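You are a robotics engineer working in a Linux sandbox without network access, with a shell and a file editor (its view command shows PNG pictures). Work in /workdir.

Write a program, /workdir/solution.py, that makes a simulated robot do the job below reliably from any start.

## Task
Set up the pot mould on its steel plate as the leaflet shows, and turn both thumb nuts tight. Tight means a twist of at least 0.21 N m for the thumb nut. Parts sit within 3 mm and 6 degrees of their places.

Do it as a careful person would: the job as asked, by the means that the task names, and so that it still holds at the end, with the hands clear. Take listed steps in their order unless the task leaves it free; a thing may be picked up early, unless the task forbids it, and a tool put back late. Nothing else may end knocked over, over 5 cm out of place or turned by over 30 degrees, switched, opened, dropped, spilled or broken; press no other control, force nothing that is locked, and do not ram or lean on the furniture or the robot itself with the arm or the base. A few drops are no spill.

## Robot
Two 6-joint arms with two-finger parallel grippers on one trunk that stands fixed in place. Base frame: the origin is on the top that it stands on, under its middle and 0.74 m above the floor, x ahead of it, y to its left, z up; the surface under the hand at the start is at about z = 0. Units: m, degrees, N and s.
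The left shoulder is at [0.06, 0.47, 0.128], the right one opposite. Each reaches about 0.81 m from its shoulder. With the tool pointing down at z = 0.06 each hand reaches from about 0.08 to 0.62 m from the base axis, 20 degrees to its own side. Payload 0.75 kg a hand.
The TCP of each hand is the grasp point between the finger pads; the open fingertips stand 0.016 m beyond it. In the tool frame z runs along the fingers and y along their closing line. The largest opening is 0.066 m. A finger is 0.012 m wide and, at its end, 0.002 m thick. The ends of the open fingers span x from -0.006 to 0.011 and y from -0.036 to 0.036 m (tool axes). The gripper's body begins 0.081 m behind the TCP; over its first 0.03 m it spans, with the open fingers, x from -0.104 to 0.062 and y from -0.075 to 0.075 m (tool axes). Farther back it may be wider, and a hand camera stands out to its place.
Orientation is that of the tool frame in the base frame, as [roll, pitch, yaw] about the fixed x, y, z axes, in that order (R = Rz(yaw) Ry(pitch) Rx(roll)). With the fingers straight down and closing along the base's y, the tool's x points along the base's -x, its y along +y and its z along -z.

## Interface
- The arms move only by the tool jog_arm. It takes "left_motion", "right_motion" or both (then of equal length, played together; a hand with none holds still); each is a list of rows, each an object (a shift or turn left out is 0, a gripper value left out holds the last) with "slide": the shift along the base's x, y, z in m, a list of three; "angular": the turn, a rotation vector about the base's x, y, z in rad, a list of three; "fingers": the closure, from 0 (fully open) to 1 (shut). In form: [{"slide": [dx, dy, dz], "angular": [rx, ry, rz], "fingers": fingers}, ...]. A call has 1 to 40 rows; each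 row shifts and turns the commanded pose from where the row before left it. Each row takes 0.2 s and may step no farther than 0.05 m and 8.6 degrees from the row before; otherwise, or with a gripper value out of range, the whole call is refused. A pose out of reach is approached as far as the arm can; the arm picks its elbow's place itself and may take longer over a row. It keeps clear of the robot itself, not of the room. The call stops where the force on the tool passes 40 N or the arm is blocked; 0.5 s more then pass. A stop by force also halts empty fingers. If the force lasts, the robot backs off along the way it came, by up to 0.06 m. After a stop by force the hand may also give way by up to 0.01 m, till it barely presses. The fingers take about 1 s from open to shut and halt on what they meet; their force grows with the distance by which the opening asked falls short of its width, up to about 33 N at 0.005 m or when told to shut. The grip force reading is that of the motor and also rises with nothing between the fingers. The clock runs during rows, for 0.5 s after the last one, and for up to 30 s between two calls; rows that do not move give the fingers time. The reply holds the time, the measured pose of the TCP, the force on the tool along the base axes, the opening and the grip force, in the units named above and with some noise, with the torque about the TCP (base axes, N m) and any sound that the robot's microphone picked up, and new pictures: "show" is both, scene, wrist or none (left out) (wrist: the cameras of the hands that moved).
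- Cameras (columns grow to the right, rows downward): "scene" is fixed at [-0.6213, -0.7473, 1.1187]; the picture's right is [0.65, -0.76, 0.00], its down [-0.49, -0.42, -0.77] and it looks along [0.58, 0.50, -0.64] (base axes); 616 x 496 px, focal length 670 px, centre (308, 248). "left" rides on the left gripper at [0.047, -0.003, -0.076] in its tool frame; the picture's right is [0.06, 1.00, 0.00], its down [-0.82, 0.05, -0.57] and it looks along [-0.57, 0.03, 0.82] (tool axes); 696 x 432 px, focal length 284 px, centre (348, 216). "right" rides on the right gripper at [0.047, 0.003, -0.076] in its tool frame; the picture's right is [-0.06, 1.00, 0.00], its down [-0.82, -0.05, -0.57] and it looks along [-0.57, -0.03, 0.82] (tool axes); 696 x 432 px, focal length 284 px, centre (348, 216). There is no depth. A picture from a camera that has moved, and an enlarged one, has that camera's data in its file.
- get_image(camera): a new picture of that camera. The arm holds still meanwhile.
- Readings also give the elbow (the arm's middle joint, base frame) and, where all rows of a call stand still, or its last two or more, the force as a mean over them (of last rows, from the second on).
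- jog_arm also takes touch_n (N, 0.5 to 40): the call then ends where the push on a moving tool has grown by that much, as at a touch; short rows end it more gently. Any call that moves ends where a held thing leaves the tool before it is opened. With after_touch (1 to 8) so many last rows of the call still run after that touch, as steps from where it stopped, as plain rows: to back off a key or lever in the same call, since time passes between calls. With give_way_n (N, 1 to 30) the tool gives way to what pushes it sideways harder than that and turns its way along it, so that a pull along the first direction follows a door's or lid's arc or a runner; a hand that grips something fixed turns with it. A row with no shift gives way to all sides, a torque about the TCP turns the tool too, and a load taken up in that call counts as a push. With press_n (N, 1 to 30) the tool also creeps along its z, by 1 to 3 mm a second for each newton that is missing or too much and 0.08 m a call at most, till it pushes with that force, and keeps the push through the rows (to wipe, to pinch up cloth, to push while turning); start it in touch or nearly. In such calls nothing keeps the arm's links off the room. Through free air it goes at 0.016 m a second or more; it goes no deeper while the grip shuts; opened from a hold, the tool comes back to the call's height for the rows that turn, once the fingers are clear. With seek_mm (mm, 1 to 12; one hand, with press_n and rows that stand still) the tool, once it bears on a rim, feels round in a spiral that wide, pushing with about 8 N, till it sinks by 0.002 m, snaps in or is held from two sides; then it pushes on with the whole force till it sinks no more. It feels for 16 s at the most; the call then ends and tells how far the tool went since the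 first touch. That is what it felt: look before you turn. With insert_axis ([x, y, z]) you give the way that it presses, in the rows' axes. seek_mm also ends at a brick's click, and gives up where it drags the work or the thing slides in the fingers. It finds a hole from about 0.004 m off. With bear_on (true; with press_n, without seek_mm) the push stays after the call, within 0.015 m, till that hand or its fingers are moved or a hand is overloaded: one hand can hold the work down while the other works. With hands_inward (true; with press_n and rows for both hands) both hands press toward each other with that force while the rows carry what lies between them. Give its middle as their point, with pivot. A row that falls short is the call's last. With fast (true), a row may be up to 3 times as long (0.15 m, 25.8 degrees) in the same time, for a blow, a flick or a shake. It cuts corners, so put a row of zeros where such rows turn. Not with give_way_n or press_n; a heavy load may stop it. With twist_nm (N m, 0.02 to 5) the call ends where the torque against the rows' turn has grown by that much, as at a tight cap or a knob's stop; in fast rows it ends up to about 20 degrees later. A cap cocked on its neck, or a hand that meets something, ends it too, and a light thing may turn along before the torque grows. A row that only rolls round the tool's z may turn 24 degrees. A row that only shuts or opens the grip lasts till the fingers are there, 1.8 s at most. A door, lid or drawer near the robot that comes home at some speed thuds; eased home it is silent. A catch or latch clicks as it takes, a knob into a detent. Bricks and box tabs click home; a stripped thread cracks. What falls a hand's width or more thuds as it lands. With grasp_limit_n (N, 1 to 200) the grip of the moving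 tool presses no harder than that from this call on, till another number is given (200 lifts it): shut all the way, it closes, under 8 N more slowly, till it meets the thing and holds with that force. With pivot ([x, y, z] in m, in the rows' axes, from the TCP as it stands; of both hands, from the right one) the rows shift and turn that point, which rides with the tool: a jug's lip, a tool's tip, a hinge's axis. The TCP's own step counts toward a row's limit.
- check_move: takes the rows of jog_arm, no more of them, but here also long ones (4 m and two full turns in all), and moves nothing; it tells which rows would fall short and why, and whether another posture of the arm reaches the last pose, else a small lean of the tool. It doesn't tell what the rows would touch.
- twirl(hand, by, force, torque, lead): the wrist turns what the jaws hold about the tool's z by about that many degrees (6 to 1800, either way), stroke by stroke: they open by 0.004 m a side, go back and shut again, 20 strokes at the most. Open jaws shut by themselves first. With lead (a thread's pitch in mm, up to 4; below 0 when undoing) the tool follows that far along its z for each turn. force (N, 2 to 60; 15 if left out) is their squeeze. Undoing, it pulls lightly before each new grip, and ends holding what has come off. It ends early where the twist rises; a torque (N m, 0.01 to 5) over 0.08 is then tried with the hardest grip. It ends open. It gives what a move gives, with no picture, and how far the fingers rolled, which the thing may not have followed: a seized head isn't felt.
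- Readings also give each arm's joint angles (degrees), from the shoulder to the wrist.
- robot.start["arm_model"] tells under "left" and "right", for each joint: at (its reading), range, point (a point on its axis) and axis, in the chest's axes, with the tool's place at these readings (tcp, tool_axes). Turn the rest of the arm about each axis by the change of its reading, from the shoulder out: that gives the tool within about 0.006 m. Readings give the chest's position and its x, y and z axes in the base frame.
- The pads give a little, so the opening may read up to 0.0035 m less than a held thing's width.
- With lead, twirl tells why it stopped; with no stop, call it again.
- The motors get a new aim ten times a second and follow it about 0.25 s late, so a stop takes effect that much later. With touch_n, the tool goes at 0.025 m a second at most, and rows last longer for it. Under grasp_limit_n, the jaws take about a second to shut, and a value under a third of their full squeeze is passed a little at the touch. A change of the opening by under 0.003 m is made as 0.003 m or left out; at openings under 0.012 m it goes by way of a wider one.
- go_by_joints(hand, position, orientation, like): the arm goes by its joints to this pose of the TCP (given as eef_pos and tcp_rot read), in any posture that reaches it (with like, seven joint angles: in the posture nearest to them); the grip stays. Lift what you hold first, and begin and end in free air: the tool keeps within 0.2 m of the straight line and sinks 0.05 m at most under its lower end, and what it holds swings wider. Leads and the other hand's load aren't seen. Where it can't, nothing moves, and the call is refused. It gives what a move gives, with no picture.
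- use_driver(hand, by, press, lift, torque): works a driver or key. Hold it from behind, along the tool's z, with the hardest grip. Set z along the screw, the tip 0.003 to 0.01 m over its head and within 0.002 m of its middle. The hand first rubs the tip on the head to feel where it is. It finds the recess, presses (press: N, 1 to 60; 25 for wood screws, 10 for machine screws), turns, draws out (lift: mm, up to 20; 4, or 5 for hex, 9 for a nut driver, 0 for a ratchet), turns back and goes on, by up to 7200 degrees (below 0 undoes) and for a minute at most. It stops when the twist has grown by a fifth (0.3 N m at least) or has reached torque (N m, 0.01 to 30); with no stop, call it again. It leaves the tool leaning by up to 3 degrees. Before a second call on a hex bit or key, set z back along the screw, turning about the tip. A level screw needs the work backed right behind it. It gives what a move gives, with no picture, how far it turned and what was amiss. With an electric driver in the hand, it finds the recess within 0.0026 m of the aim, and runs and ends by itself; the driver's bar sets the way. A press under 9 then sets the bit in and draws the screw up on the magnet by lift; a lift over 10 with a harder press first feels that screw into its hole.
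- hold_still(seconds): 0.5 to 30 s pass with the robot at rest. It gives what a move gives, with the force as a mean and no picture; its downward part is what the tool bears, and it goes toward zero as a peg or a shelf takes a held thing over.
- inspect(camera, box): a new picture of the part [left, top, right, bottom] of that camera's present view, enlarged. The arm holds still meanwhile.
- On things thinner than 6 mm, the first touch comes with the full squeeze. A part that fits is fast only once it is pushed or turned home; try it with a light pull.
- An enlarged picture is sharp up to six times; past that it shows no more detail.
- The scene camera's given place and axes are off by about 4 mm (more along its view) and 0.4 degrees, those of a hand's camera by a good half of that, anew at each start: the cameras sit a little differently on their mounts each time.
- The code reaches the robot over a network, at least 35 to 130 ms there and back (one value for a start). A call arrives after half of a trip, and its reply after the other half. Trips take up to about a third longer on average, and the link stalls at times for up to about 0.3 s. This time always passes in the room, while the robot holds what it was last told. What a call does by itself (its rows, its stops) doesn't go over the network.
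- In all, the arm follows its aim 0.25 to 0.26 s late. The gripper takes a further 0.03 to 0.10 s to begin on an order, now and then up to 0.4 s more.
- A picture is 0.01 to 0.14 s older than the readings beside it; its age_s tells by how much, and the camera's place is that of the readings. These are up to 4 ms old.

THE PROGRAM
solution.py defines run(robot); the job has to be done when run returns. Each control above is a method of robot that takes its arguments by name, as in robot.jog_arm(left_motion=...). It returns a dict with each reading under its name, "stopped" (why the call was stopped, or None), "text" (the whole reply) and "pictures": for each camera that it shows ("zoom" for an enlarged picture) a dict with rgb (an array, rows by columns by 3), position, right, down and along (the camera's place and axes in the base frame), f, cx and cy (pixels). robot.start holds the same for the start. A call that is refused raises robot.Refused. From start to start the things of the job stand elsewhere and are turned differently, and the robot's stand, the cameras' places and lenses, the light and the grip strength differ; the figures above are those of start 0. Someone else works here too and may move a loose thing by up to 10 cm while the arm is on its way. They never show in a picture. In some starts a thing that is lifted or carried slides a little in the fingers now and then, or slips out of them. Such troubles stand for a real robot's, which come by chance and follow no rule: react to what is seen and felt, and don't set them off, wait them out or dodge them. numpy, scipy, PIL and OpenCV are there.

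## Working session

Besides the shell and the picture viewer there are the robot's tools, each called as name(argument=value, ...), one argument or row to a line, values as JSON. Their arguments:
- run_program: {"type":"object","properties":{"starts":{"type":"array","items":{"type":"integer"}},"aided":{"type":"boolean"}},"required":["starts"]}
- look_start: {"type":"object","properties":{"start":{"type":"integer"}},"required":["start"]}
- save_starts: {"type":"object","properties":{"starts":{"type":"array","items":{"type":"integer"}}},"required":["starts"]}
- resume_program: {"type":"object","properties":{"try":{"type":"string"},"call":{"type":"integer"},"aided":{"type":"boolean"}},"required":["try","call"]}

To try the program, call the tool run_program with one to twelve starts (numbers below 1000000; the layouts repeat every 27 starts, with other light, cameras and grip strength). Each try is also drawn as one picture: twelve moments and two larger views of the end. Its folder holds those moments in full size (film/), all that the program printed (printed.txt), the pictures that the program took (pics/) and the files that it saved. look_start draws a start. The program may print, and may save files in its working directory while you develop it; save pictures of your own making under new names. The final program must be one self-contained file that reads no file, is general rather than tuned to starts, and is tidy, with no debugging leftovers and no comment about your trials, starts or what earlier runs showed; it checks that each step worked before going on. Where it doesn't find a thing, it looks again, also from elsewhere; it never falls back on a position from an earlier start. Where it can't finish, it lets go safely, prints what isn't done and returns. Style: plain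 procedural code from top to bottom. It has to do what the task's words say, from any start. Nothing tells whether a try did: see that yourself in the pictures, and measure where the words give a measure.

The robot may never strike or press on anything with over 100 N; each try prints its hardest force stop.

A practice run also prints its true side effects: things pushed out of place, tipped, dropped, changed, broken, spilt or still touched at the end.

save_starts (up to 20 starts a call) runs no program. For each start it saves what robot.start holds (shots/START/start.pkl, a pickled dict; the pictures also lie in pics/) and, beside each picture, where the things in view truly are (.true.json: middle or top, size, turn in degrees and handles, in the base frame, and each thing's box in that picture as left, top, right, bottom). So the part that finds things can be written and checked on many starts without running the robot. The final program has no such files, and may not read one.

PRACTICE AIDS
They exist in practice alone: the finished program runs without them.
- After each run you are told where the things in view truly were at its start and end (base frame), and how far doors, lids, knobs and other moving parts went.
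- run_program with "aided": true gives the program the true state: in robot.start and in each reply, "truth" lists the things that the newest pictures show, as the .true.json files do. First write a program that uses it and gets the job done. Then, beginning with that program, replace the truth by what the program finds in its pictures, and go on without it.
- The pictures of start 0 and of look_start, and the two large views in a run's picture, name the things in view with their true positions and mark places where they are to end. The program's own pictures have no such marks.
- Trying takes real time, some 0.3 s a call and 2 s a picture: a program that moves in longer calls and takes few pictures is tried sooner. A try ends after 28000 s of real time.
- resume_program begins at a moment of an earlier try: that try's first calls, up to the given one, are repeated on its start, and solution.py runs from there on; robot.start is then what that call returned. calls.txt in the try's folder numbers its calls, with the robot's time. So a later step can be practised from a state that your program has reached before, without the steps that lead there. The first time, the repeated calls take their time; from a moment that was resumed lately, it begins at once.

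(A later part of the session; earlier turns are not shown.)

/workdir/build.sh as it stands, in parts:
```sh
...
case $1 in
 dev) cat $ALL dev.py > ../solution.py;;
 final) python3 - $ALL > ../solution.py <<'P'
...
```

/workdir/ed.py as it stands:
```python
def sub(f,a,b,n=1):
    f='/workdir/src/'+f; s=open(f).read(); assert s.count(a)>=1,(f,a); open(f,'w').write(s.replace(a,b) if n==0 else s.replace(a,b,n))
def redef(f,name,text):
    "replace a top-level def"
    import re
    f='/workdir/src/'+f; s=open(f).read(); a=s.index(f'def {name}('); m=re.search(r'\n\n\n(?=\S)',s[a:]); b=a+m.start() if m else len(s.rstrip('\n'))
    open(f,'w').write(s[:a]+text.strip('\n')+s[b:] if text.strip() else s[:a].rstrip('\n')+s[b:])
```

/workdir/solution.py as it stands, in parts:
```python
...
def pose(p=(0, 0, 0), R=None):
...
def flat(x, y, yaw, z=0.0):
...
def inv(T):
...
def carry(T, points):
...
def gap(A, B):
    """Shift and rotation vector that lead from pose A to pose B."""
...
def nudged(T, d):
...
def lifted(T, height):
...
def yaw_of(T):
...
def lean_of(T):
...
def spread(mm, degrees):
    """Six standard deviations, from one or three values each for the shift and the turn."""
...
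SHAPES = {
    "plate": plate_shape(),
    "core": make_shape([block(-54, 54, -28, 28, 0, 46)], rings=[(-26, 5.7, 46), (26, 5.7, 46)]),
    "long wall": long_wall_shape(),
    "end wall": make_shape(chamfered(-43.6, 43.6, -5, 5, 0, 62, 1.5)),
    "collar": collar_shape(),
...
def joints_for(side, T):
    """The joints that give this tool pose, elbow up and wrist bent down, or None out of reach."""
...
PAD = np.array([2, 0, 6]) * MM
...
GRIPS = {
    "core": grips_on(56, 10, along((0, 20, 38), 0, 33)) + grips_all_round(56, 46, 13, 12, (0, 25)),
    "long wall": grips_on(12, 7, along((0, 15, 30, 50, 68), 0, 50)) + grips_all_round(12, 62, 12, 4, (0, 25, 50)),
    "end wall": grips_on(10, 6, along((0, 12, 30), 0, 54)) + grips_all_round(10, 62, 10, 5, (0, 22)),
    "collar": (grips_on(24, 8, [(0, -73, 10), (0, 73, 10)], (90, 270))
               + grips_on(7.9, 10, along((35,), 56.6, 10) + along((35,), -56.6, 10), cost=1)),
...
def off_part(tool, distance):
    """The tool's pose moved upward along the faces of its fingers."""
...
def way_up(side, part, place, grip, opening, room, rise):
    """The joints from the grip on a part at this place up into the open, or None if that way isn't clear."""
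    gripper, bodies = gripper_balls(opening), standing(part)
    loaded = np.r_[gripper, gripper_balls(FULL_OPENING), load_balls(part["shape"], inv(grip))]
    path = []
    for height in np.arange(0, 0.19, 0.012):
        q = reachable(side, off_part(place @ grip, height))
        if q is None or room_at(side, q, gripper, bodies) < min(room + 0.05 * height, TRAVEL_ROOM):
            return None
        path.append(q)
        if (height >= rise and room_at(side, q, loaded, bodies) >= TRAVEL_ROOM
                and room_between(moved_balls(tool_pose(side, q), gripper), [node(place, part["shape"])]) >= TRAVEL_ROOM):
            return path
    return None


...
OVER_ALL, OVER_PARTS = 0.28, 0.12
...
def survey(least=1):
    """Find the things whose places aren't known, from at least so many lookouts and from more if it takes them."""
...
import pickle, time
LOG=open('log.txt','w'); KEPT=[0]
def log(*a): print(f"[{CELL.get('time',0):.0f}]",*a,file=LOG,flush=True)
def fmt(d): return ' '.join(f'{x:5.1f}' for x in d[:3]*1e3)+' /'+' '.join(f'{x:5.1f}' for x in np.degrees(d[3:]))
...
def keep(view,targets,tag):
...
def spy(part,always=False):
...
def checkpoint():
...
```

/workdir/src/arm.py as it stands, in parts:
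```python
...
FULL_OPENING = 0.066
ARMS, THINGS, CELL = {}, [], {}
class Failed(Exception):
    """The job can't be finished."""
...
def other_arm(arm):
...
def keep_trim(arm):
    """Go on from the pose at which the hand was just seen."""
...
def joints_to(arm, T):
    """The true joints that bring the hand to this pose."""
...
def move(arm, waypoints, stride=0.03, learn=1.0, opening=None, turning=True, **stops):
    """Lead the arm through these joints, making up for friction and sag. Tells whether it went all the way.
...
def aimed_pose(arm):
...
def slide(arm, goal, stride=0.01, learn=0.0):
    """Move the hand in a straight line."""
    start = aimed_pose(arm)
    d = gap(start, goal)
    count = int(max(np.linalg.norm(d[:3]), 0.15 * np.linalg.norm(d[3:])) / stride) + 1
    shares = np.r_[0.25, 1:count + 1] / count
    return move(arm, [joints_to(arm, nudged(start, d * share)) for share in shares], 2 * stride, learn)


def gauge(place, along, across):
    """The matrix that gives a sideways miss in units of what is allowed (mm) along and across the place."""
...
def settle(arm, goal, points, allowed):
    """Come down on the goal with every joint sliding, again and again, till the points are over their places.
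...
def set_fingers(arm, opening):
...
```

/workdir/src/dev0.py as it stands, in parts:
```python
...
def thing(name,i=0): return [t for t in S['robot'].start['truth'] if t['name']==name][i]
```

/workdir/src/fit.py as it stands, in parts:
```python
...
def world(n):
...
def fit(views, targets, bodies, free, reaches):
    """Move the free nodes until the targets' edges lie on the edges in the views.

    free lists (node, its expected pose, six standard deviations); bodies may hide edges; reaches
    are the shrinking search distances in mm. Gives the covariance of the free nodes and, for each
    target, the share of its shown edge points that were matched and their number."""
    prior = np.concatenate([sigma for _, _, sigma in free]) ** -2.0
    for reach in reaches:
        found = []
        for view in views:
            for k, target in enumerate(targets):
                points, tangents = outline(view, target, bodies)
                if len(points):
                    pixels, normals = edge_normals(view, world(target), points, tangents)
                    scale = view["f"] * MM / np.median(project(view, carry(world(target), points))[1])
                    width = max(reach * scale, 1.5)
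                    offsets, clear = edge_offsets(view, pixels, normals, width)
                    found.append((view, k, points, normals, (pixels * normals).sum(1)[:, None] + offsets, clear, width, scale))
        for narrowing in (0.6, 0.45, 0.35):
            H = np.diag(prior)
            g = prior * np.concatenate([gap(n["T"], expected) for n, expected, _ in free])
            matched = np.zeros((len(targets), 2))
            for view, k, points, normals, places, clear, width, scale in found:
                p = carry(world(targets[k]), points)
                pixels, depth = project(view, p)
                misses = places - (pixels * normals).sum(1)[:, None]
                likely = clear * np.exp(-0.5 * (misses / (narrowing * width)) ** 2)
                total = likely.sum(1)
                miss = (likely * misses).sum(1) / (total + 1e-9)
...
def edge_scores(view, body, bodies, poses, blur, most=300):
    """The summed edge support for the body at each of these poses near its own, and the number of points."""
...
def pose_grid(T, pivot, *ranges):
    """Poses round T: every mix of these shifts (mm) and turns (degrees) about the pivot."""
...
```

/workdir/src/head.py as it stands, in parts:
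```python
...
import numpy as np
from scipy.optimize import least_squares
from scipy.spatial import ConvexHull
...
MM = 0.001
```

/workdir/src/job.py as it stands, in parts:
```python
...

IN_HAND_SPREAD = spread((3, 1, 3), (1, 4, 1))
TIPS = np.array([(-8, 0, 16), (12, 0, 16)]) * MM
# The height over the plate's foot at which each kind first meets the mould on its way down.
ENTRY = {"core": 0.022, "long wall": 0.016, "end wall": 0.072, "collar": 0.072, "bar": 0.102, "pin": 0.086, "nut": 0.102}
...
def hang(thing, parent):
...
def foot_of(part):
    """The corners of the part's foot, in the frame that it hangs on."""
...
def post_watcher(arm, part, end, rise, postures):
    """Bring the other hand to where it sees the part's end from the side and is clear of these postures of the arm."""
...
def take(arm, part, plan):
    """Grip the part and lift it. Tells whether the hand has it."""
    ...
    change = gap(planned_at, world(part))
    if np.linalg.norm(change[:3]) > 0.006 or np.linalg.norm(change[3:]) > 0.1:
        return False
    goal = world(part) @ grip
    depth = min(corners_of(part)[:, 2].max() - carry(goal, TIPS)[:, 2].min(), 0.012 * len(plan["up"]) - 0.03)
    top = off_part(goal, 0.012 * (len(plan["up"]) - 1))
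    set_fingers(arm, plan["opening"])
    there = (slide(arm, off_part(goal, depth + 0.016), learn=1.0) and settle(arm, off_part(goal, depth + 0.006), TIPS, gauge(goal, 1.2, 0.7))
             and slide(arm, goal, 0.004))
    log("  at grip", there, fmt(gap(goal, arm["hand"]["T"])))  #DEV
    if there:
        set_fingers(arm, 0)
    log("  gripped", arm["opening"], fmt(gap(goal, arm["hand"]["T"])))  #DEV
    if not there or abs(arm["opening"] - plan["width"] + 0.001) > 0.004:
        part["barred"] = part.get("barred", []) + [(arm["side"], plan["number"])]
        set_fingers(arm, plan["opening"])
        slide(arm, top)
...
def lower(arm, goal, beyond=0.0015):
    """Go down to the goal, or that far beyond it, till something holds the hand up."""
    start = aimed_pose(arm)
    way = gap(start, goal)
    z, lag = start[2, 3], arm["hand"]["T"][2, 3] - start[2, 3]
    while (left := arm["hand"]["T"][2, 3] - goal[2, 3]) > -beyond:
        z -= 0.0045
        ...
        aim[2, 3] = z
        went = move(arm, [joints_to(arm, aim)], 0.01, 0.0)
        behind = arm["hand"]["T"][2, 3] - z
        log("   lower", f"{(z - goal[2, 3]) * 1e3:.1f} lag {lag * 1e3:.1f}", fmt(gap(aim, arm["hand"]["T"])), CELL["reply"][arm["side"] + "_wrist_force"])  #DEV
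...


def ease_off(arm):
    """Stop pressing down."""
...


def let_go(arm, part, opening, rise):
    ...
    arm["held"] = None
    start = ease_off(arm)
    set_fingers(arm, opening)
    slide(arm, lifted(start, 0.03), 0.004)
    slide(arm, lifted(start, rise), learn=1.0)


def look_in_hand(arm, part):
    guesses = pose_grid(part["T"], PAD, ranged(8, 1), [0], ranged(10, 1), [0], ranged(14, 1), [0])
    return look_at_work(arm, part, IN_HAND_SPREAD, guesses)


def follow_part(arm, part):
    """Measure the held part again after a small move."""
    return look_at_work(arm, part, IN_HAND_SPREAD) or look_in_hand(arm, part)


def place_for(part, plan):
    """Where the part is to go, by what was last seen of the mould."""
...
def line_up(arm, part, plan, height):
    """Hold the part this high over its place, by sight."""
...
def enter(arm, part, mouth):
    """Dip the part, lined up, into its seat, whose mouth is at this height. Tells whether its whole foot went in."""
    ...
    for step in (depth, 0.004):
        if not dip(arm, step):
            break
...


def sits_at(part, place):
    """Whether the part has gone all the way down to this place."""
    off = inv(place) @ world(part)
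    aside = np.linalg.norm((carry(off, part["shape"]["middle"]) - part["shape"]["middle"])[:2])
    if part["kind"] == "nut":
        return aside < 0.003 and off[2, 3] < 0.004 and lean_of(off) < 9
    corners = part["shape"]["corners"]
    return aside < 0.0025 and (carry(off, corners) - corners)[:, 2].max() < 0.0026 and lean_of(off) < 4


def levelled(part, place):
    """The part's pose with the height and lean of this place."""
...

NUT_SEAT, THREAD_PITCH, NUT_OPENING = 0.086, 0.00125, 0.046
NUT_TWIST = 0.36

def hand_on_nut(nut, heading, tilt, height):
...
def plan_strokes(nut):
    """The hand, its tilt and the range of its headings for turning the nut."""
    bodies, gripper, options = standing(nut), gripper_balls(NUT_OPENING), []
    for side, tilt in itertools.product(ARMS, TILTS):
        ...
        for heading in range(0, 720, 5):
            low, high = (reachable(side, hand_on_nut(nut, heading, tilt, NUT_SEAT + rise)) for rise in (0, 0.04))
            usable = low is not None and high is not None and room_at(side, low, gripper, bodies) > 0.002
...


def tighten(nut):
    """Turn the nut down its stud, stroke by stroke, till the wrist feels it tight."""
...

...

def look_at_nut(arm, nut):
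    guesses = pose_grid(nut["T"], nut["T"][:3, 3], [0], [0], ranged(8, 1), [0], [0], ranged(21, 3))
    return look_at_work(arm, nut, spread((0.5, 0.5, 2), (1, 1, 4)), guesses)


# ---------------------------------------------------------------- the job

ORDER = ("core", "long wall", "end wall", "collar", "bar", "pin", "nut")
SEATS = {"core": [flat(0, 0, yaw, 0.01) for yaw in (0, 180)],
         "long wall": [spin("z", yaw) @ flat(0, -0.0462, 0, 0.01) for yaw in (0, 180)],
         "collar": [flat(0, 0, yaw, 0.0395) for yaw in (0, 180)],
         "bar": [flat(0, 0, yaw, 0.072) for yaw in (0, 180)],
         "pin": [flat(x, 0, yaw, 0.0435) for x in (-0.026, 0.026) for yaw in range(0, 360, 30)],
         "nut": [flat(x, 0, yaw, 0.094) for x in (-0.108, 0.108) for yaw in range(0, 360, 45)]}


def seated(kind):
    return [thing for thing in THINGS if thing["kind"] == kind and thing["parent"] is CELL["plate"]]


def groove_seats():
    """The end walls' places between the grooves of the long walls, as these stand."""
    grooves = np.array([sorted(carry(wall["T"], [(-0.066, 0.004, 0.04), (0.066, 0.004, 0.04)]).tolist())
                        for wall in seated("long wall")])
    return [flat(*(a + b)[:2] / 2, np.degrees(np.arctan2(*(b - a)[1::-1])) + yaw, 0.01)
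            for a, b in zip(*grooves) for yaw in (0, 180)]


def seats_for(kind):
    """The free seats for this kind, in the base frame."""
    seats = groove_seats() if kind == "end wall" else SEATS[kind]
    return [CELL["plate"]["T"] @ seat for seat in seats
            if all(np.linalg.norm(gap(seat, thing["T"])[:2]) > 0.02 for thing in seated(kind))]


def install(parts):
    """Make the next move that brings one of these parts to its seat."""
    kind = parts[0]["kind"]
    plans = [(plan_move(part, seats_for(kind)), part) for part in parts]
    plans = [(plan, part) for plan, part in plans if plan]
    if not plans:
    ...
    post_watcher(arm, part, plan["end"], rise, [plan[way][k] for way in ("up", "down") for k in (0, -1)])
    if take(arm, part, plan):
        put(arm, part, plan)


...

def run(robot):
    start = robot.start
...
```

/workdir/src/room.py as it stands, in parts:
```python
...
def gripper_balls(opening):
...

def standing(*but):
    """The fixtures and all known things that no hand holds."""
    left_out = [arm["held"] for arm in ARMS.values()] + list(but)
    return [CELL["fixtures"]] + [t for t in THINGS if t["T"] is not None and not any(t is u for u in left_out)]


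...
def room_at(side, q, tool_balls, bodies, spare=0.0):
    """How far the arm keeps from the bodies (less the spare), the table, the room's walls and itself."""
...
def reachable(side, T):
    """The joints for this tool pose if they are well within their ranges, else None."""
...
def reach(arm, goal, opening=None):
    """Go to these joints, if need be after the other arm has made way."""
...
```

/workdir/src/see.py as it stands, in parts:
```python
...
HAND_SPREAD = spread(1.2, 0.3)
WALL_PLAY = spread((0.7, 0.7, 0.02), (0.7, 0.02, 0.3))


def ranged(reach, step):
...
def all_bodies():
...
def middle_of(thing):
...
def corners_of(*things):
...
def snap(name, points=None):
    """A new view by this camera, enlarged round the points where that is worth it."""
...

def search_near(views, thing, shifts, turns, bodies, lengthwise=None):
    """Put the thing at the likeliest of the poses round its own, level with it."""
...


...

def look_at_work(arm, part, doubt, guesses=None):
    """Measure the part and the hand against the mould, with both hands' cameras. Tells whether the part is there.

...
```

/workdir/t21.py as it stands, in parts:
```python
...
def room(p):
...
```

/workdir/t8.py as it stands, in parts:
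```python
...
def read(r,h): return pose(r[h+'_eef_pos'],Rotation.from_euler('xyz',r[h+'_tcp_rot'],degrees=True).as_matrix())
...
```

```bash
cd /workdir; grep -hE "PLAN tighten|stroke|twist|RESULT tighten" runs/030_start39/log.txt runs/030_start47/log.txt | cut -c1-130 | sed 's/^k[0-9k ]*//' | head -50; for s in 38 43; do echo == $s; grep -E "work (end|collar)|held at|dip|RESULT" runs/030_start$s/log.txt | sed 's/^k[0-9k ]*//; s/work \([a-z ]*\).*hand[^[]*/\1/' | awk '/end wall/{f=1} f' | cut -c1-200 | sed -n '5,24p'; done
```

```text
[967] PLAN tighten right 0 75 400
[1013]    stroke 384 75 False 0.09 0.0287  -0.2  -2.0  -2.9 /  0.0  -1.0  -0.0 
[1047]    stroke 390 75 False 0.05 0.0287  -0.1  -0.7  -2.9 /  0.1  -1.1  -0.0 
[1079]    stroke 390 75 False 0.03 0.0287   0.1  -0.6  -1.4 /  0.2  -1.3  -0.0 
[1113]    stroke 390 76 False 0.06 0.0287  -0.2  -1.0  -0.6 /  0.4  -1.6  -0.0 
[1146]    stroke 391 76 False 0.08 0.0287   0.1  -0.1   0.9 /  0.6  -1.5  -0.0 
[1179]    stroke 391 76 False 0.08 0.0287   0.0  -0.2   1.6 /  0.6  -1.7  -0.0 
[1217]    stroke 391 98 True -0.28 0.0287  -0.4   1.2   2.2 /  1.1  -1.8  -0.0 
[1233]    twist 366 0.43 0.0276   9.2   1.3  -3.0 / -0.0  -1.5   2.6 
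[1234]    twist 364 0.51 0.0276   9.2   1.2  -3.0 /  0.0  -1.5   3.5 
[1240]   RESULT tighten True True 107.6  -0.9  86.1 / -0.2  -0.1 163.9 TRUE thumb nut [0.288, -0.084, 0.095] y
[1336] PLAN tighten right 28 165 275
[1368]    stroke 250 167 False 0.13 0.0287   0.5  -0.3  -0.6 /  1.3   1.1   0.5 
[1383]    stroke 257 167 False 0.1 0.0287   1.1  -0.5  -2.2 /  1.3   1.2   0.5 
[1398]    stroke 257 167 False 0.02 0.0287   1.6  -0.5  -1.4 /  1.4   1.1   0.6 
[1413]    stroke 257 167 False 0.04 0.0287   1.2  -0.4  -1.7 /  1.3   1.2   0.5 
[1430]    stroke 257 167 False 0.02 0.0287   2.0  -0.6  -1.4 /  1.4   1.0   0.6 
[1444]    stroke 257 167 False 0.09 0.0287   0.9  -0.2  -2.4 /  1.2   1.1   0.5 
[1460]    stroke 257 167 False 0.08 0.0287   1.2  -0.6  -1.5 /  1.1   0.9   0.5 
[1476]    stroke 257 167 False 0.0 0.0287   1.2  -0.5  -3.0 /  1.2   1.1   0.5 
[1492]    stroke 257 167 False 0.05 0.0287   1.3  -0.6  -1.8 /  1.4   1.2   0.6 
[1506]    stroke 257 167 False 0.11 0.0287   1.1  -0.3  -1.9 /  1.3   1.1   0.5 
[1522]    stroke 257 167 False 0.19 0.0287   2.0  -0.6  -1.2 /  1.3   1.0   0.5 
[1536]    stroke 257 167 False 0.07 0.0287   2.0  -0.7  -1.4 /  1.3   1.1   0.5 
[1552]    stroke 257 167 False 0.1 0.0287   2.1  -0.6  -2.3 /  1.2   1.3   0.5 
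[1568]    stroke 257 167 False 0.03 0.0287   1.5  -0.6  -2.3 /  1.3   1.1   0.5 
[1584]    stroke 257 167 False 0.02 0.0287   0.8  -0.4  -1.6 /  1.3   1.3   0.5 
[1600]    stroke 257 168 False 0.21 0.0287   2.2  -0.5  -1.8 /  1.3   1.2   0.5 
[1614]    stroke 258 167 False 0.11 0.0287   3.0  -1.0  -1.2 /  1.2   1.0   0.5 
[1630]    stroke 257 167 False 0.09 0.0287   2.8  -0.9  -0.8 /  1.2   1.2   0.5 
[1646]    stroke 257 167 False 0.02 0.0287   1.5  -0.2  -1.7 /  1.3   1.3   0.5 
[1661]    stroke 257 167 False 0.1 0.0287   2.4  -0.5  -1.3 /  1.2   1.2   0.5 
[1678]    stroke 257 168 False 0.14 0.0287   2.4  -0.4  -0.8 /  1.2   1.3   0.5 
[1693]    stroke 258 167 False 0.15 0.0287   4.3  -1.2  -0.8 /  1.2   1.1   0.5 
[1707]    stroke 257 167 False 0.08 0.0287   3.2  -0.8  -0.5 /  1.2   1.4   0.4 
[1722]    stroke 257 167 False 0.07 0.0287   4.7  -1.0  -1.3 /  1.1   1.2   0.4 
[1732]    stroke 257 240 True -0.11 0.0287   2.4   4.3  -0.0 /  0.8   0.1   0.2 
[1737]    twist 238 0.13 0.0287   0.0   0.3  -3.1 /  1.7  -1.2  -0.2 
[1738]    twist 236 0.15 0.0287   0.1   0.3  -3.1 /  1.8  -1.3   0.2 
[1739]    twist 234 0.15 0.0287   0.0   0.4  -3.2 /  1.8  -1.4   0.3 
[1740]    twist 232 0.21 0.0287  -0.1   0.4  -3.1 /  1.5  -1.4   0.2 
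[1741]    twist 230 0.15 0.0287   0.0   0.2  -3.2 /  1.4  -1.6   0.4 
[1742]    twist 228 0.29 0.0287   0.0   0.1  -3.2 /  1.5  -1.8   0.8 
[1743]    twist 226 0.33 0.0287   0.0   0.1  -3.1 /  1.3  -1.9   1.2 
[1744]    twist 224 0.33 0.0287   0.0   0.1  -3.0 /  1.1  -1.9   1.1 
[1745]    twist 222 0.38 0.0287  -0.1   0.0  -3.0 /  1.2  -2.1   1.3 
[1746]    twist 220 0.46 0.0287  -0.1  -0.1  -3.0 /  1.0  -2.1   1.7 
[1751]   RESULT tighten True True -108.3  -1.3  85.8 /  0.9  -0.4  18.2 TRUE thumb nut [0.504, -0.079, 0.095] 
[1354] PLAN tighten right 0 65 395
[1413]    stroke 386 65 False 0.08 0.0286  -0.0  -0.7  -0.5 /  0.5  -1.0  -0.0 
== 38
[410]   dip end wall [4.4 4.4 4.4 4.4]  -0.8  -0.5  57.6 /  0.1   0.0  -0.0
[426]   end wall   [0.91 0.87 1.   0.88 0.28] [308. 231. 322. 230. 325.] [' -0.7   0.2   0.0 / -0.0   0.0   0.2', ' -0.7  -0.1  -0.0 /  0.0  -0.0   0.4']
[426]   held at  -1.9  -0.1   0.5 /  0.0   0.4  -0.3
[435]   end wall  [0.71 0.92 0.99 0.78 0.26] [313. 395. 362. 290. 519.] [' -0.1   0.1   0.0 / -0.0   0.0   0.0', '  0.7  -0.3  -0.0 /  0.1  -0.0   0.5']
[435]   RESULT end wall True True  -1.7  -0.4   0.2 / -1.0   0.0  -0.3 TRUE end wall [0.282, 0.072, 0.041] yaw 178.0 tilt 0 [0.01, 0.072]
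[471]   end wall   [0.92 0.84 0.88 0.76 0.82 0.24] [504. 614. 285. 131. 347. 721.] [' -0.1   0.0   0.0 /  0.0  -0.0  -0.0', ' -0.8  -0.3  -0.0 / -0.3  -0.0  -0.1']
[482]   end wall   [0.93 0.82 0.87 0.73 0.76 0.21] [501. 565. 259. 143. 345. 734.] [' -0.2   0.0  -0.0 / -0.0   0.0  -0.1', ' -0.8  -0.2  -0.0 / -0.3  -0.0   0.1']
[486]   end wall  [0.94 0.83 0.88 0.76 0.77 0.26] [499. 552. 259. 143. 358. 732.] ['  0.1  -0.0  -0.0 / -0.0   0.0   0.0', ' -0.5  -0.3  -0.0 / -0.2  -0.0   0.2']
[488]   end wall  [0.95 0.86 0.87 0.77 0.76 0.24] [484. 547. 223. 194. 374. 805.] ['  0.1   0.0   0.0 /  0.1   0.0  -0.0', ' -0.3   0.5  -0.0 / -0.1   0.0  -0.5']
[488]   dip end wall [4.8 4.8 4.9 4.9]  -0.3   0.4  57.1 / -0.2   0.1  -0.6
[504]   end wall  [0.9  0.87 0.98 0.   0.72 0.32] [421. 454. 175.  12. 288. 589.] [' -0.4  -0.7   0.0 /  0.4  -0.0  -0.1', ' -1.2   1.5  -0.0 /  0.7   0.0  -0.1']
[504]   held at  -1.3   1.0   9.0 / -0.2   0.2   0.6
[509]   end wall  [0.93 0.88 0.97 0.83 0.81 0.29] [456. 458. 155.  18. 304. 529.] [' -0.0   0.0   0.0 /  0.2  -0.0  -0.0', ' -0.9   0.2  -0.0 / -0.1  -0.0  -0.0']
[509]   held at  -1.3   0.5   3.6 / -0.3   0.0   0.7
[519]   end wall   [0.77 0.86 0.97 0.83 0.81 0.26] [392. 688. 244. 248. 507. 873.] ['  0.6   0.1   0.0 / -0.6   0.0  -0.0', '  1.8   1.0  -0.0 /  0.6   0.0  -0.8']
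[519]   RESULT end wall True True  -0.3   2.1   0.3 /  1.0  -0.1   2.7 TRUE end wall [0.275, -0.056, 0.041] yaw 3.0 tilt 0 [0.01, 0.072]
[553]   collar  [0.91 0.95 0.98 0.7  0.81 0.85 0.29] [1099.  345.  227.  182.  279.  925.  330.] [' -0.2  -0.1   0.0 / -0.2  -0.0   0.1', '  0.1  -0.5  -0.0 /  0.4   0.0   0.2']
[559]   collar   [0.94 0.94 0.96 0.89 0.65 0.93 0.34] [1166.  311.  292.  202.   98. 1075.  358.] [' -0.1   0.0   0.0 /  0.0   0.0   0.0', ' -1.3  -0.3  -0.0 /  0.6  -0.0   0.0']
[561]   collar  [0.91 0.92 0.93 0.89 0.72 0.9  0.38] [1138.  280.  303.  202.  156. 1112.  330.] ['  0.0   0.0  -0.0 / -0.0  -0.0  -0.0', '  1.2   0.6   0.0 / -0.6   0.0   0.3']
[561]   dip collar [ 0.3 -0.9  2.3  1.1]  -0.7  -0.2  31.8 /  0.5   0.8  -0.2
== 43
[349]   end wall   [0.81 0.85 1.   0.86 0.22] [299. 216. 325. 429. 203.] ['  0.6  -0.2   0.0 /  0.3   0.0   0.3', '  1.0  -0.3   0.0 /  0.1   0.0   0.2']
[349]   held at   0.6   0.2   0.4 / -0.0   0.2   0.1
[359]   end wall   [0.7  0.89 0.99 0.83 0.19] [302. 390. 378. 453. 268.] [' -0.2  -0.4   0.0 / -1.1   0.0  -0.2', '  0.4  -0.0  -0.0 / -0.1   0.0  -0.4']
[359]   RESULT end wall True True   0.6  -0.9   0.2 / -0.9  -0.3   0.3 TRUE end wall [0.185, 0.0, 0.041] yaw -3.0 tilt 0 [0.01, 0.072]
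[386]   end wall  [0.88] [547.] []
[391]   end wall   [0.87] [540.] []
[394]   end wall  [0.89] [536.] []
[394]   held at  -1.5  -4.2   0.7 / -0.1   0.2   0.8
[402]   end wall   [0.88] [603.] []
[402]   RESULT end wall True False  -1.3  -4.1   0.9 /  0.5   0.3   0.6 TRUE end wall [0.091, 0.086, 0.031] yaw 46.0 tilt 0 [0.0, 0.062]
[441]   end wall  [0.89 0.91 0.78 0.73 0.85 0.2 ] [367. 362. 237. 144. 272. 475.] ['  0.1  -0.3   0.0 /  0.3   0.0   0.0', '  1.6  -0.6  -0.0 /  1.0   0.0  -0.2']
[452]   end wall  [0.86 0.94 0.95 0.8  0.84 0.19] [426. 266. 350. 190. 296. 431.] ['  0.2  -0.2   0.0 / -0.3  -0.0   0.1', '  1.3   0.1   0.0 / -0.3  -0.0  -0.1']
[456]   end wall  [0.88 0.94 0.95 0.83 0.85 0.18] [429. 266. 347. 190. 301. 435.] [' -0.4   0.0   0.0 /  0.1  -0.0   0.2', '  0.2  -0.4   0.0 /  0.1   0.0  -0.5']
[458]   end wall   [0.85 0.93 0.91 0.85 0.79 0.19] [412. 225. 367. 144. 315. 398.] [' -0.5  -0.4   0.0 /  0.0  -0.0   0.1', '  0.7  -0.4  -0.0 /  0.6   0.0  -0.1']
[458]   dip end wall [4.5 4.5 4.1 4.1]   1.0   0.5  57.7 / -0.1  -0.3   1.3
[473]   end wall   [0.88 0.87 0.97 1.   0.9  0.23] [264. 166. 243.   1. 507. 211.] [' -0.1   0.2   0.0 / -0.1   0.0  -0.4', ' -0.5   0.2  -0.0 /  0.0   0.0  -0.1']
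[473]   held at   1.4   0.2   0.2 / -0.0  -0.2   0.0
[482]   end wall   [0.81 0.9  0.92 0.86 0.8  0.21] [311. 345. 313. 175. 294. 526.] [' -0.1   0.1  -0.0 / -0.1   0.0   0.0', ' -0.3   0.0  -0.0 /  0.1   0.0  -0.2']
[482]   RESULT end wall True True   1.6   0.7   0.1 /  0.2  -0.3   0.0 TRUE end wall [0.177, -0.133, 0.041] yaw -7.0 tilt 0 [0.01, 0.072]
[513]   collar   [0.9  0.93 0.99 0.85 0.69 0.96 0.19] [1201.  459.  277.  223.  191.   26. 1029.] [' -0.5  -0.0   0.0 /  0.2  -0.0  -0.1', '  0.3   0.7  -0.0 /  0.5   0.0   0.4']
```

```bash
cd /workdir
cat src/head.py; python3 - <<'P'
from ed import *
# priors in the node's own axes
sub('fit.py','''    free lists (node, its expected pose, six standard deviations); bodies may hide edges; reaches
    are the shrinking search distances in mm. Gives the covariance of the free nodes and, for each
    target, the share of its shown edge points that were matched and their number."""
    prior = np.concatenate([sigma for _, _, sigma in free]) ** -2.0
''','''    free lists (node, its expected pose, six standard deviations in its own axes); bodies may hide edges;
    reaches are the shrinking search distances in mm. Gives the covariance of the free nodes and, for each
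    target, the share of its shown edge points that were matched and their number."""
    prior = block_diag(*[T[:3, :3] / part ** 2 @ T[:3, :3].T for _, T, sigma in free for part in sigma.reshape(2, 3)])
''')
sub('fit.py','H = np.diag(prior)\n            g = prior * np','H = prior.copy()\n            g = prior @ np')
sub('head.py','from scipy.optimize','from scipy.linalg import block_diag\nfrom scipy.optimize')
sub('see.py','WALL_PLAY = spread((0.7, 0.7, 0.02), (0.7, 0.02, 0.3))\n','UPRIGHT_SPREAD = spread((0.5, 0.5, 0.003), (0.003, 0.003, 0.3))\n')
redef('see.py','search_near','''
def search_near(views, thing, shifts, turns, bodies, lengthwise=None, blur=2):
    """Put the thing at the likeliest of the poses round its own, level with it."""
    T = world(thing)
    frame = flat(*middle_of(thing)[:2], yaw_of(T))
    shifts_along = shifts if lengthwise is None else lengthwise
    grid = frame @ pose_grid(pose(), np.zeros(3), shifts_along, shifts, [0], [0], [0], turns) @ inv(frame) @ T
    best = grid[sum(edge_scores(view, thing, bodies, grid, blur, 150)[0] for view in views).argmax()]
    thing["T"] = thing["T"] @ inv(T) @ best
''')
redef('see.py','look_at_work','''
def restore(free):
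    for n, T, _ in free:
        n["T"] = T


def sight_mould(views, mould, bodies, hands):
    """Find the hands' poses from the mould in their views, and the mould's if it has been shifted."""
    plate = mould[0]
    if fit(views, mould, bodies, hands, [3, 2])[1][0] > 0.45:
        return
    restore(hands)
    before = plate["T"]  #DEV
    search_near(views, plate, ranged(36, 3), ranged(12, 1.5), bodies, blur=4)
    share = fit(views, mould, bodies, hands + [(plate, plate["T"], spread((4, 4, 0.003), (0.003, 0.003, 2)))], [4, 3, 2])[1]
    log("  PLATE", fmt(gap(before, plate["T"])), share.round(2))  #DEV
    if share[0] < 0.42:
        restore(hands)
        plate["T"] = None
        raise Failed("the plate isn't in its place")


def look_at_work(arm, part, *trials):
    """Measure the part and the hand against the mould, with both hands' cameras. Tells whether the part is there.

    A trial holds poses to try for the part, in the frame that it hangs on, and six standard deviations.
    A later trial counts only if it fits clearly better."""
    watcher, plate, bodies = other_arm(arm), CELL["plate"], all_bodies()
    mould = [plate] + [thing for thing in THINGS if thing["parent"] is plate and thing is not part]
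    mould *= int(np.linalg.norm((middle_of(part) - middle_of(plate))[:2]) < 0.125)
    views = [snap(arm["side"]), snap(watcher["side"], corners_of(part, *mould[:1]))]
    if part["shape"]["radius"] < 0.04:
        around = middle_of(part) + 0.035 * np.r_[np.eye(3), -np.eye(3)]
        views += [snap(arm["side"], around), snap(watcher["side"], around)]
    free = [(a["hand"], a["hand"]["T"], HAND_SPREAD) for a in (arm, watcher)]
    if mould:
        sight_mould(views[:2], mould, bodies, free)
    walls = [thing for thing in mould if thing["kind"] == "long wall" and part["kind"] in ("long wall", "end wall")]
    free += [(wall, wall["T"], UPRIGHT_SPREAD) for wall in walls]
    start, results = [(n, n["T"], None) for n in [part] + [n for n, _, _ in free]], []
    for poses, doubt in trials:
        restore(start)
        frame = world(part) @ inv(part["T"])
        part["T"] = poses[sum(edge_scores(view, part, bodies, frame @ poses, 2, 120)[0] for view in views).argmax()]
        _, share, count = fit(views, [part] + mould, bodies, free + [(part, part["T"], doubt)], [2, 1.2, 0.8])
        results.append((share[0] - 0.05 * len(results), share, count, [(n, n["T"], None) for n, _, _ in start]))
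    _, share, count, poses = max(results, key=lambda result: result[0])
    restore(poses)
    log("  work", part["kind"], fmt(gap(start[0][1], part["T"])), "hand", fmt(gap(free[0][1], arm["hand"]["T"])), np.round([r[1][0] for r in results], 2), share[1:].round(2), count, [fmt(gap(T, n["T"])) for n, T, _ in free[2:]])  #DEV
    for view in views: keep(view, [part] + mould, "work")  #DEV
    for a in (arm, watcher):
        keep_trim(a)
    for wall, matched, shown in zip(mould, share[1:], count[1:]):
        if any(wall is other for other in walls) and matched < 0.4 and shown > 150:
            wall.update(T=None, parent=None)
            raise Failed("a long wall has fallen over")
    return share[0] > 0.45 and count[0] > 30
''')
redef('arm.py','dip','''
def dip(arm, goal):
    """Go on to the goal in a straight line, so briskly that the joints don't stick."""
    start = aimed_pose(arm)
    d = gap(start, goal)
    count = max(round(np.linalg.norm(d[:3]) / 0.0048), 1)
    return move(arm, [joints_to(arm, nudged(start, d * k / count)) for k in range(1, count + 1)], 0.01, 0.0)


def ease_off(arm):
    """Stop pushing on what the hand bears against."""
    move(arm, [joints_to(arm, lifted(arm["hand"]["T"], -0.002))], learn=0.0, turning=False)
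''')
sub('job.py','IN_HAND_SPREAD = spread((3, 1, 3), (1, 4, 1))\n','')
sub('job.py','''             and slide(arm, goal, 0.004))''','''             and dip(arm, goal))''')
redef('job.py','ease_off','')
redef('job.py','follow_part','')
sub('job.py','follow_part(arm, part)','look_in_hand(arm, part)',0)
sub('job.py','''    start = ease_off(arm)
    set_fingers(arm, opening)
    slide(arm, lifted(start, 0.03), 0.004)
    slide(arm, lifted(start, rise), learn=1.0)''','''    start = aimed_pose(arm)
    set_fingers(arm, opening)
    slide(arm, off_part(start, 0.03), 0.004)
    slide(arm, off_part(start, rise), learn=1.0)''')
redef('job.py','look_in_hand','''
def look_in_hand(arm, part):
    """Measure the held part, which may have slid or swung between the pads."""
    doubt = spread((1, 0.05, 1), (0.003, 1, 0.1)) if "wall" in part["kind"] else spread(2, 2)
    slid = pose_grid(part["T"], PAD, ranged(8, 1), [0], ranged(10, 1), [0], ranged(14, 1), [0])
    return look_at_work(arm, part, (part["T"][None], doubt), (slid, doubt))
''')
sub('job.py','if not dip(arm, step):','if not dip(arm, lifted(aimed_pose(arm), -step)):')
sub('job.py','''        went = move(arm, [joints_to(arm, aim)], 0.01, 0.0)
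''','''        went = dip(arm, aim)
''')
redef('job.py','sits_at','''
def sits_at(part, place):
    """Whether the part has gone all the way down to this place."""
    off = inv(place) @ world(part)
    aside = np.linalg.norm((carry(off, part["shape"]["middle"]) - part["shape"]["middle"])[:2])
    if part["kind"] == "nut":
        return aside < 0.003 and off[2, 3] < 0.004 and lean_of(off) < 9
    corners = part["shape"]["corners"]
    return aside < 0.0035 and abs(carry(off, corners) - corners)[:, 2].max() < 0.0026 and lean_of(off) < 4
''')
redef('job.py','put','''
def push_to_rim(arm, wall, place):
    """Move the long wall outward along the floor of the recess, so that the end walls find room."""
    for _ in range(4):
        inward = carry(inv(place) @ arm["hand"]["T"], foot_of(wall))[:, 1].mean()
        log("  inward", round(inward * 1e3, 1))  #DEV
        if inward < 0:
            break
        dip(arm, pose(-place[:3, 1] * 0.002) @ aimed_pose(arm))
        look_in_hand(arm, wall)
    ease_off(arm)


def bring_down(arm, part, plan):
    """Lower the part to its place. An end wall slides down the last of its way, since a hand would tip the long walls."""
    height = 0.025 if plan["seated"] and part["kind"] == "end wall" else 0.0
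    for _ in range(3):
        lower(arm, lifted(place_for(part, plan), height) @ inv(part["T"]), -0.002 if height else 0.0015)
        ease_off(arm)
        look_in_hand(arm, part)
        log("  held at", fmt(gap(pose(), inv(place_for(part, plan)) @ world(part))))  #DEV
        if world(part)[2, 3] < plan["end"][2, 3] + 1.4 * height + 0.004:
            break
    if plan["seated"] and part["kind"] == "long wall":
        push_to_rim(arm, part, place_for(part, plan))


def put(arm, part, plan):
    """Carry the part to the plan's end and set it there."""
    kind, posted = part["kind"], other_arm(arm)["aim"]
    rise = ENTRY[kind] - plan["end"][2, 3] if plan["seated"] else 0.0
    reach(arm, plan["down"][-1])
    if other_arm(arm)["aim"] is not posted:
        post_watcher(arm, part, plan["end"], rise, [plan["down"][0]])
    look_in_hand(arm, part)
    for _ in range(10):
        line_up(arm, part, plan, rise + 0.004)
        if not plan["seated"] or enter(arm, part, ENTRY[kind]):
            break
        slide(arm, lifted(aimed_pose(arm), 0.02), 0.004)
        look_in_hand(arm, part)
    else:
        raise Failed(f"the {kind} doesn't go into its seat")
    bring_down(arm, part, plan)
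    end = place_for(part, plan)
    let_go(arm, part, plan["free"], 0.012 * (len(plan["down"]) - 1))
    heights, near = np.arange(0, max(world(part)[2, 3] - end[2, 3], 0) / MM + 3), end[:3, 3]
    part["T"] = end if plan["seated"] else levelled(part, end)
    level = pose_grid(part["T"], near, ranged(2, 0.5), ranged(2, 0.5), [0], [0], [0], ranged(3, 1))
    askew = pose_grid(part["T"], near, ranged(2, 1), ranged(2, 1), heights, [0], [0], ranged(3, 1.5))
    seen = look_at_work(arm, part, (level, UPRIGHT_SPREAD if lean_of(end) < 1 else spread(2, 2)), (askew, spread(2, 2)))
    log("  RESULT", kind, seen, sits_at(part, end), fmt(gap(pose(), inv(end) @ part["T"])), spy(part, True))  #DEV
    if not seen:
        part["T"] = None
    elif sits_at(part, end) or not plan["seated"]:
        part["T"] = end if kind == "end wall" and plan["seated"] else levelled(part, end)
        hang(part, CELL["plate"] if plan["seated"] else None)
''')
s=open('src/job.py').read()
a=s.index('def tighten(nut):'); b=s.index('# ---------------------------------------------------------------- the job')
s=s[:a]+'''def look_at_nut(arm, nut):
    guesses = pose_grid(nut["T"], nut["T"][:3, 3], [0], [0], ranged(6, 1), [0], [0], ranged(21, 3))
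    if not look_at_work(arm, nut, (guesses, spread((0.05, 0.05, 2), (0.003, 0.003, 4)))):
        nut.update(T=None, parent=None)
        raise Failed("a nut isn't on its stud")


def swing(arm, nut, tilt, start, stop, rise=0.0, **stops):
    """Lead the hand round the nut's axis from one heading to another, on the nut or this far over it."""
    height, shares = world(nut)[2, 3], np.linspace(0, 1, int(abs(stop - start) / 10) + 2)[1:]
    sink = THREAD_PITCH * max(start - stop, 0) / 360
    poses = [hand_on_nut(nut, start + (stop - start) * k, tilt, max(height - sink * k, NUT_SEAT) + rise) for k in shares]
    return move(arm, [joints_to(arm, T) for T in poses], 0.03 if rise else 0.012, 0.0, turning=bool(tilt or rise), **stops)


def grip_nut(arm, nut, heading, tilt):
    """Come down on the nut and grip it by two flats. Tells whether the fingers have it so."""
    goal = hand_on_nut(nut, heading, tilt, world(nut)[2, 3])
    slide(arm, lifted(goal, 0.024), learn=1.0)
    if not settle(arm, lifted(goal, 0.014), TIPS, gauge(goal, 0.8, 1)) or not dip(arm, goal):
        return False
    if not tilt:
        arm["way"] = np.zeros(6)
        move(arm, [joints_to(arm, goal)], learn=0.0, turning=False)
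    set_fingers(arm, 0)
    log("   nut gripped", arm["opening"], fmt(gap(goal, arm["hand"]["T"])))  #DEV
    return abs(arm["opening"] - GRIPS["nut"][0]["width"] + 0.0008) < 0.0012


def twist_home(arm, nut, tilt, heading, last, running):
    """Turn the nut in small steps while the wrist's twist grows. Gives the heading and whether it got tight."""
    width, twists = arm["opening"], [0]
    while heading - 2 >= last and len(twists) < 25:
        swing(arm, nut, tilt, heading, heading - 2)
        heading -= 2
        twists.append(-arm["twist"] - running)
        log("   twist", round(heading), round(twists[-1], 2), arm["opening"], fmt(gap(hand_on_nut(nut, heading, tilt, world(nut)[2, 3]), arm["hand"]["T"])))  #DEV
        if min(twists[-2:]) > NUT_TWIST or (arm["opening"] > width + 0.0004 and max(twists) > 0.8 * NUT_TWIST):
            return heading, True
    return heading, False


def tighten(nut):
    """Turn the nut down its stud, stroke by stroke, till the wrist feels it tight."""
    side, tilt, last, first = plan_strokes(nut)
    log("PLAN tighten", side, tilt, last, first)  #DEV
    arm, running, near, tight, heading = ARMS[side], [0.1], False, False, first
    above = reachable(side, hand_on_nut(nut, first, tilt, NUT_SEAT + NUT_RISE))
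    sweep = [reachable(side, hand_on_nut(nut, heading, tilt, NUT_SEAT)) for heading in range(last, first + 1, 5)]
    post_watcher(arm, nut, world(nut), 0, [above] + sweep[::5] + sweep[-1:])
    reach(arm, above, FULL_OPENING)
    for _ in range(12 + 3000 // (first - last - 25)):
        look_at_nut(arm, nut)
        height, start = world(nut)[2, 3], first - (first - yaw_of(world(nut)) - 22.5) % 45
        log("  nut at", round(height * 1e3, 1), round(yaw_of(world(nut))), spy(nut))  #DEV
        if tight and height < NUT_SEAT + 0.0012:
            nut["tight"] = True
            log("  RESULT tighten", fmt(gap(pose(), nut["T"])), spy(nut, True))  #DEV
            return
        swing(arm, nut, tilt, heading, start, NUT_SEAT + NUT_RISE - height)
        heading, tight = start, False
        if grip_nut(arm, nut, start, tilt):
            if near:
                heading, tight = twist_home(arm, nut, tilt, start, last, np.median(running))
                near = heading - 2 < last and -arm["twist"] > np.median(running) + 0.1
            else:
                near = not swing(arm, nut, tilt, start, last, twist_nm=0.15)
                running += [-arm["twist"]] * (not near)
                heading = last + (yaw_of(arm["hand"]["T"]) - last + 10) % 360 - 10
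                log("   stroke", round(start), round(heading), near, round(-arm["twist"], 2), arm["opening"], fmt(gap(hand_on_nut(nut, heading, tilt, height), arm["hand"]["T"])))  #DEV
        set_fingers(arm, FULL_OPENING)
        height = max(height - THREAD_PITCH * (start - heading) / 360, NUT_SEAT)
        nut["T"] = inv(CELL["plate"]["T"]) @ flat(*world(nut)[:2, 3], heading - 22.5, height)
        slide(arm, hand_on_nut(nut, heading, tilt, NUT_SEAT + NUT_RISE), 0.006)
    raise Failed("a nut doesn't come tight")


'''+s[b:]
s=s.replace('NUT_SEAT, THREAD_PITCH, NUT_OPENING = 0.086, 0.00125, 0.046\nNUT_TWIST = 0.36','NUT_SEAT, NUT_RISE, THREAD_PITCH = 0.086, 0.04, 0.00125\nNUT_TWIST = 0.33')
s=s.replace('gripper_balls(NUT_OPENING)','gripper_balls(FULL_OPENING)').replace('for rise in (0, 0.04))','for rise in (0, NUT_RISE))')
a=s.index('''    if take(arm, part, plan):
        put(arm, part, plan)'''); b=s.index('def run(robot):')
s=s[:a]+'''    origin = world(part)
    if take(arm, part, plan):
        try:
            put(arm, part, plan)
        except Failed:
            if arm["held"]:
                back_out(arm)
                put(arm, part, dict(plan, end=origin, down=plan["up"], free=plan["opening"], seated=False))
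            raise


def back_out(arm):
    """Take the hand straight up, with what it holds, over all the parts."""
    if not arm["held"]:
        set_fingers(arm, min(arm["opening"] + 0.008, FULL_OPENING))
    lowest = corners_of(*arm["fingers"].values(), *[arm["held"]] * bool(arm["held"]))[:, 2].min()
    for rise in np.arange(OVER_PARTS - lowest, 0, -0.02):
        if reachable(arm["side"], off_part(aimed_pose(arm), rise)) is not None:
            slide(arm, off_part(aimed_pose(arm), rise), 0.005)
            break


def next_step():
    """Do the next thing that the job needs. Tells whether there was one."""
    if not all(known(thing) for thing in THINGS):
        survey()
    loose = [thing for kind in ORDER for thing in THINGS if thing["kind"] == kind and thing["parent"] is None]
    slack = [thing for thing in seated("nut") if not thing.get("tight")]
    if slack:
        tighten(slack[0])
    elif loose:
        install([thing for thing in loose if thing["kind"] == loose[0]["kind"]])
    return bool(slack or loose)


def assemble():
    setbacks = 0
    for _ in range(70):
        checkpoint()  #DEV
        try:
            if not next_step():
                return
        except Dropped as drop:
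            arm = drop.args[0]
            log("DROP", arm["held"]["kind"], world(arm["held"])[:3, 3].round(3))  #DEV
            arm["held"].update(T=None, parent=None)
            arm["held"] = None
            back_out(arm)
        except Failed as trouble:  #DEV
            log("SETBACK", trouble)  #DEV
            setbacks += 1
            if setbacks > 2 or any(arm["held"] for arm in ARMS.values()):
                raise
            for arm in ARMS.values():
                back_out(arm)
    raise Failed("the parts don't stay in their seats")


'''+s[b:]
open('src/job.py','w').write(s)
sub('room.py','''def standing(*but):''','''def known(thing):
    return thing["T"] is not None and (thing["parent"] is None or known(thing["parent"]))


def standing(*but):''')
sub('room.py','if t["T"] is not None and not any(t is u','if known(t) and not any(t is u')
P
cat > t26.py <<'P'
import pickle,sys,glob,re
exec(open('solution.py').read().replace("LOG=open('log.txt','w')","LOG=sys.stdout"))
def load(run,n=None):
    n=n or max(int(re.search(r'ck(\d+)',f).group(1)) for f in glob.glob(f'runs/{run}/ck*.pkl'))
    a,t,c=pickle.load(open(f'runs/{run}/ck{n}.pkl','rb')); ARMS.update(a); THINGS[:]=t; CELL.update(c)
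    for x in THINGS: x['shape']=SHAPES[x['kind']]
P
./build.sh dev; python3 - <<'P'
exec(open('t26.py').read())
load('030_start47'); nut=[t for t in THINGS if t['kind']=='nut' and t['parent'] is None][0]
print(world(nut)[:3,3], seats_for('nut')[0][:3,3], CELL['back limit'])
for side in ARMS:
  for g in GRIPS['nut']:
    T=seats_for('nut')[0]@g['T']
    if T[2,2]>-0.6: continue
    qs=[joints_for(side,lifted(T,h)) for h in (0,0.05)]
    if all(q is not None for q in qs): print(side,round(180-lean_of(T)),np.degrees(qs[0]).round(),np.degrees(qs[1]).round()[2], way_up(side,nut,seats_for('nut')[0],g['T'],g['free'],0.0008,0.048) is not None, round(room_at(side,qs[0],gripper_balls(g['free']),standing(nut))*1e3,1))
P
```

```text
import itertools

import cv2
import numpy as np
from scipy.optimize import least_squares
from scipy.spatial import ConvexHull
from scipy.spatial.transform import Rotation

MM = 0.001

[6.79446470e-01 5.60212985e-01 2.02911918e-07] [ 0.5833434  -0.09495896  0.0939847 ] 0.7011165168701746
right 28 [37. 44. 48. -6. 61. 14.] 36.0 False 12.3
right 36 [ 38.  38.  62. -10.  46.  17.] 54.0 True 12.0
right 45 [ 39.  34.  73. -19.  30.  26.] 68.0 True 12.0
right 36 [ 29.  44.  51.  27.  60. -50.] 41.0 False 12.0
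right 45 [ 27.  40.  62.  40.  50. -62.] 55.0 True 12.0
right 45 [  48.   52.   40.  -43.   73. -105.] 28.0 False 11.6
right 28 [  37.   43.   50.   -7.   60. -166.] 40.0 False 12.8
right 36 [  38.   37.   63.  -11.   45. -162.] 56.0 True 12.6
right 45 [  39.   33.   75.  -19.   29. -154.] 69.0 True 11.5
right 28 [ 30.  49.  38.  19.  71. 137.] 18.0 False 12.8
right 36 [ 28.  43.  52.  27.  59. 129.] 43.0 True 12.6
right 45 [ 27.  40.  63.  40.  49. 117.] 57.0 True 12.7
right 45 [ 48.  52.  39. -43.  73.  74.] 25.0 False 12.0
```

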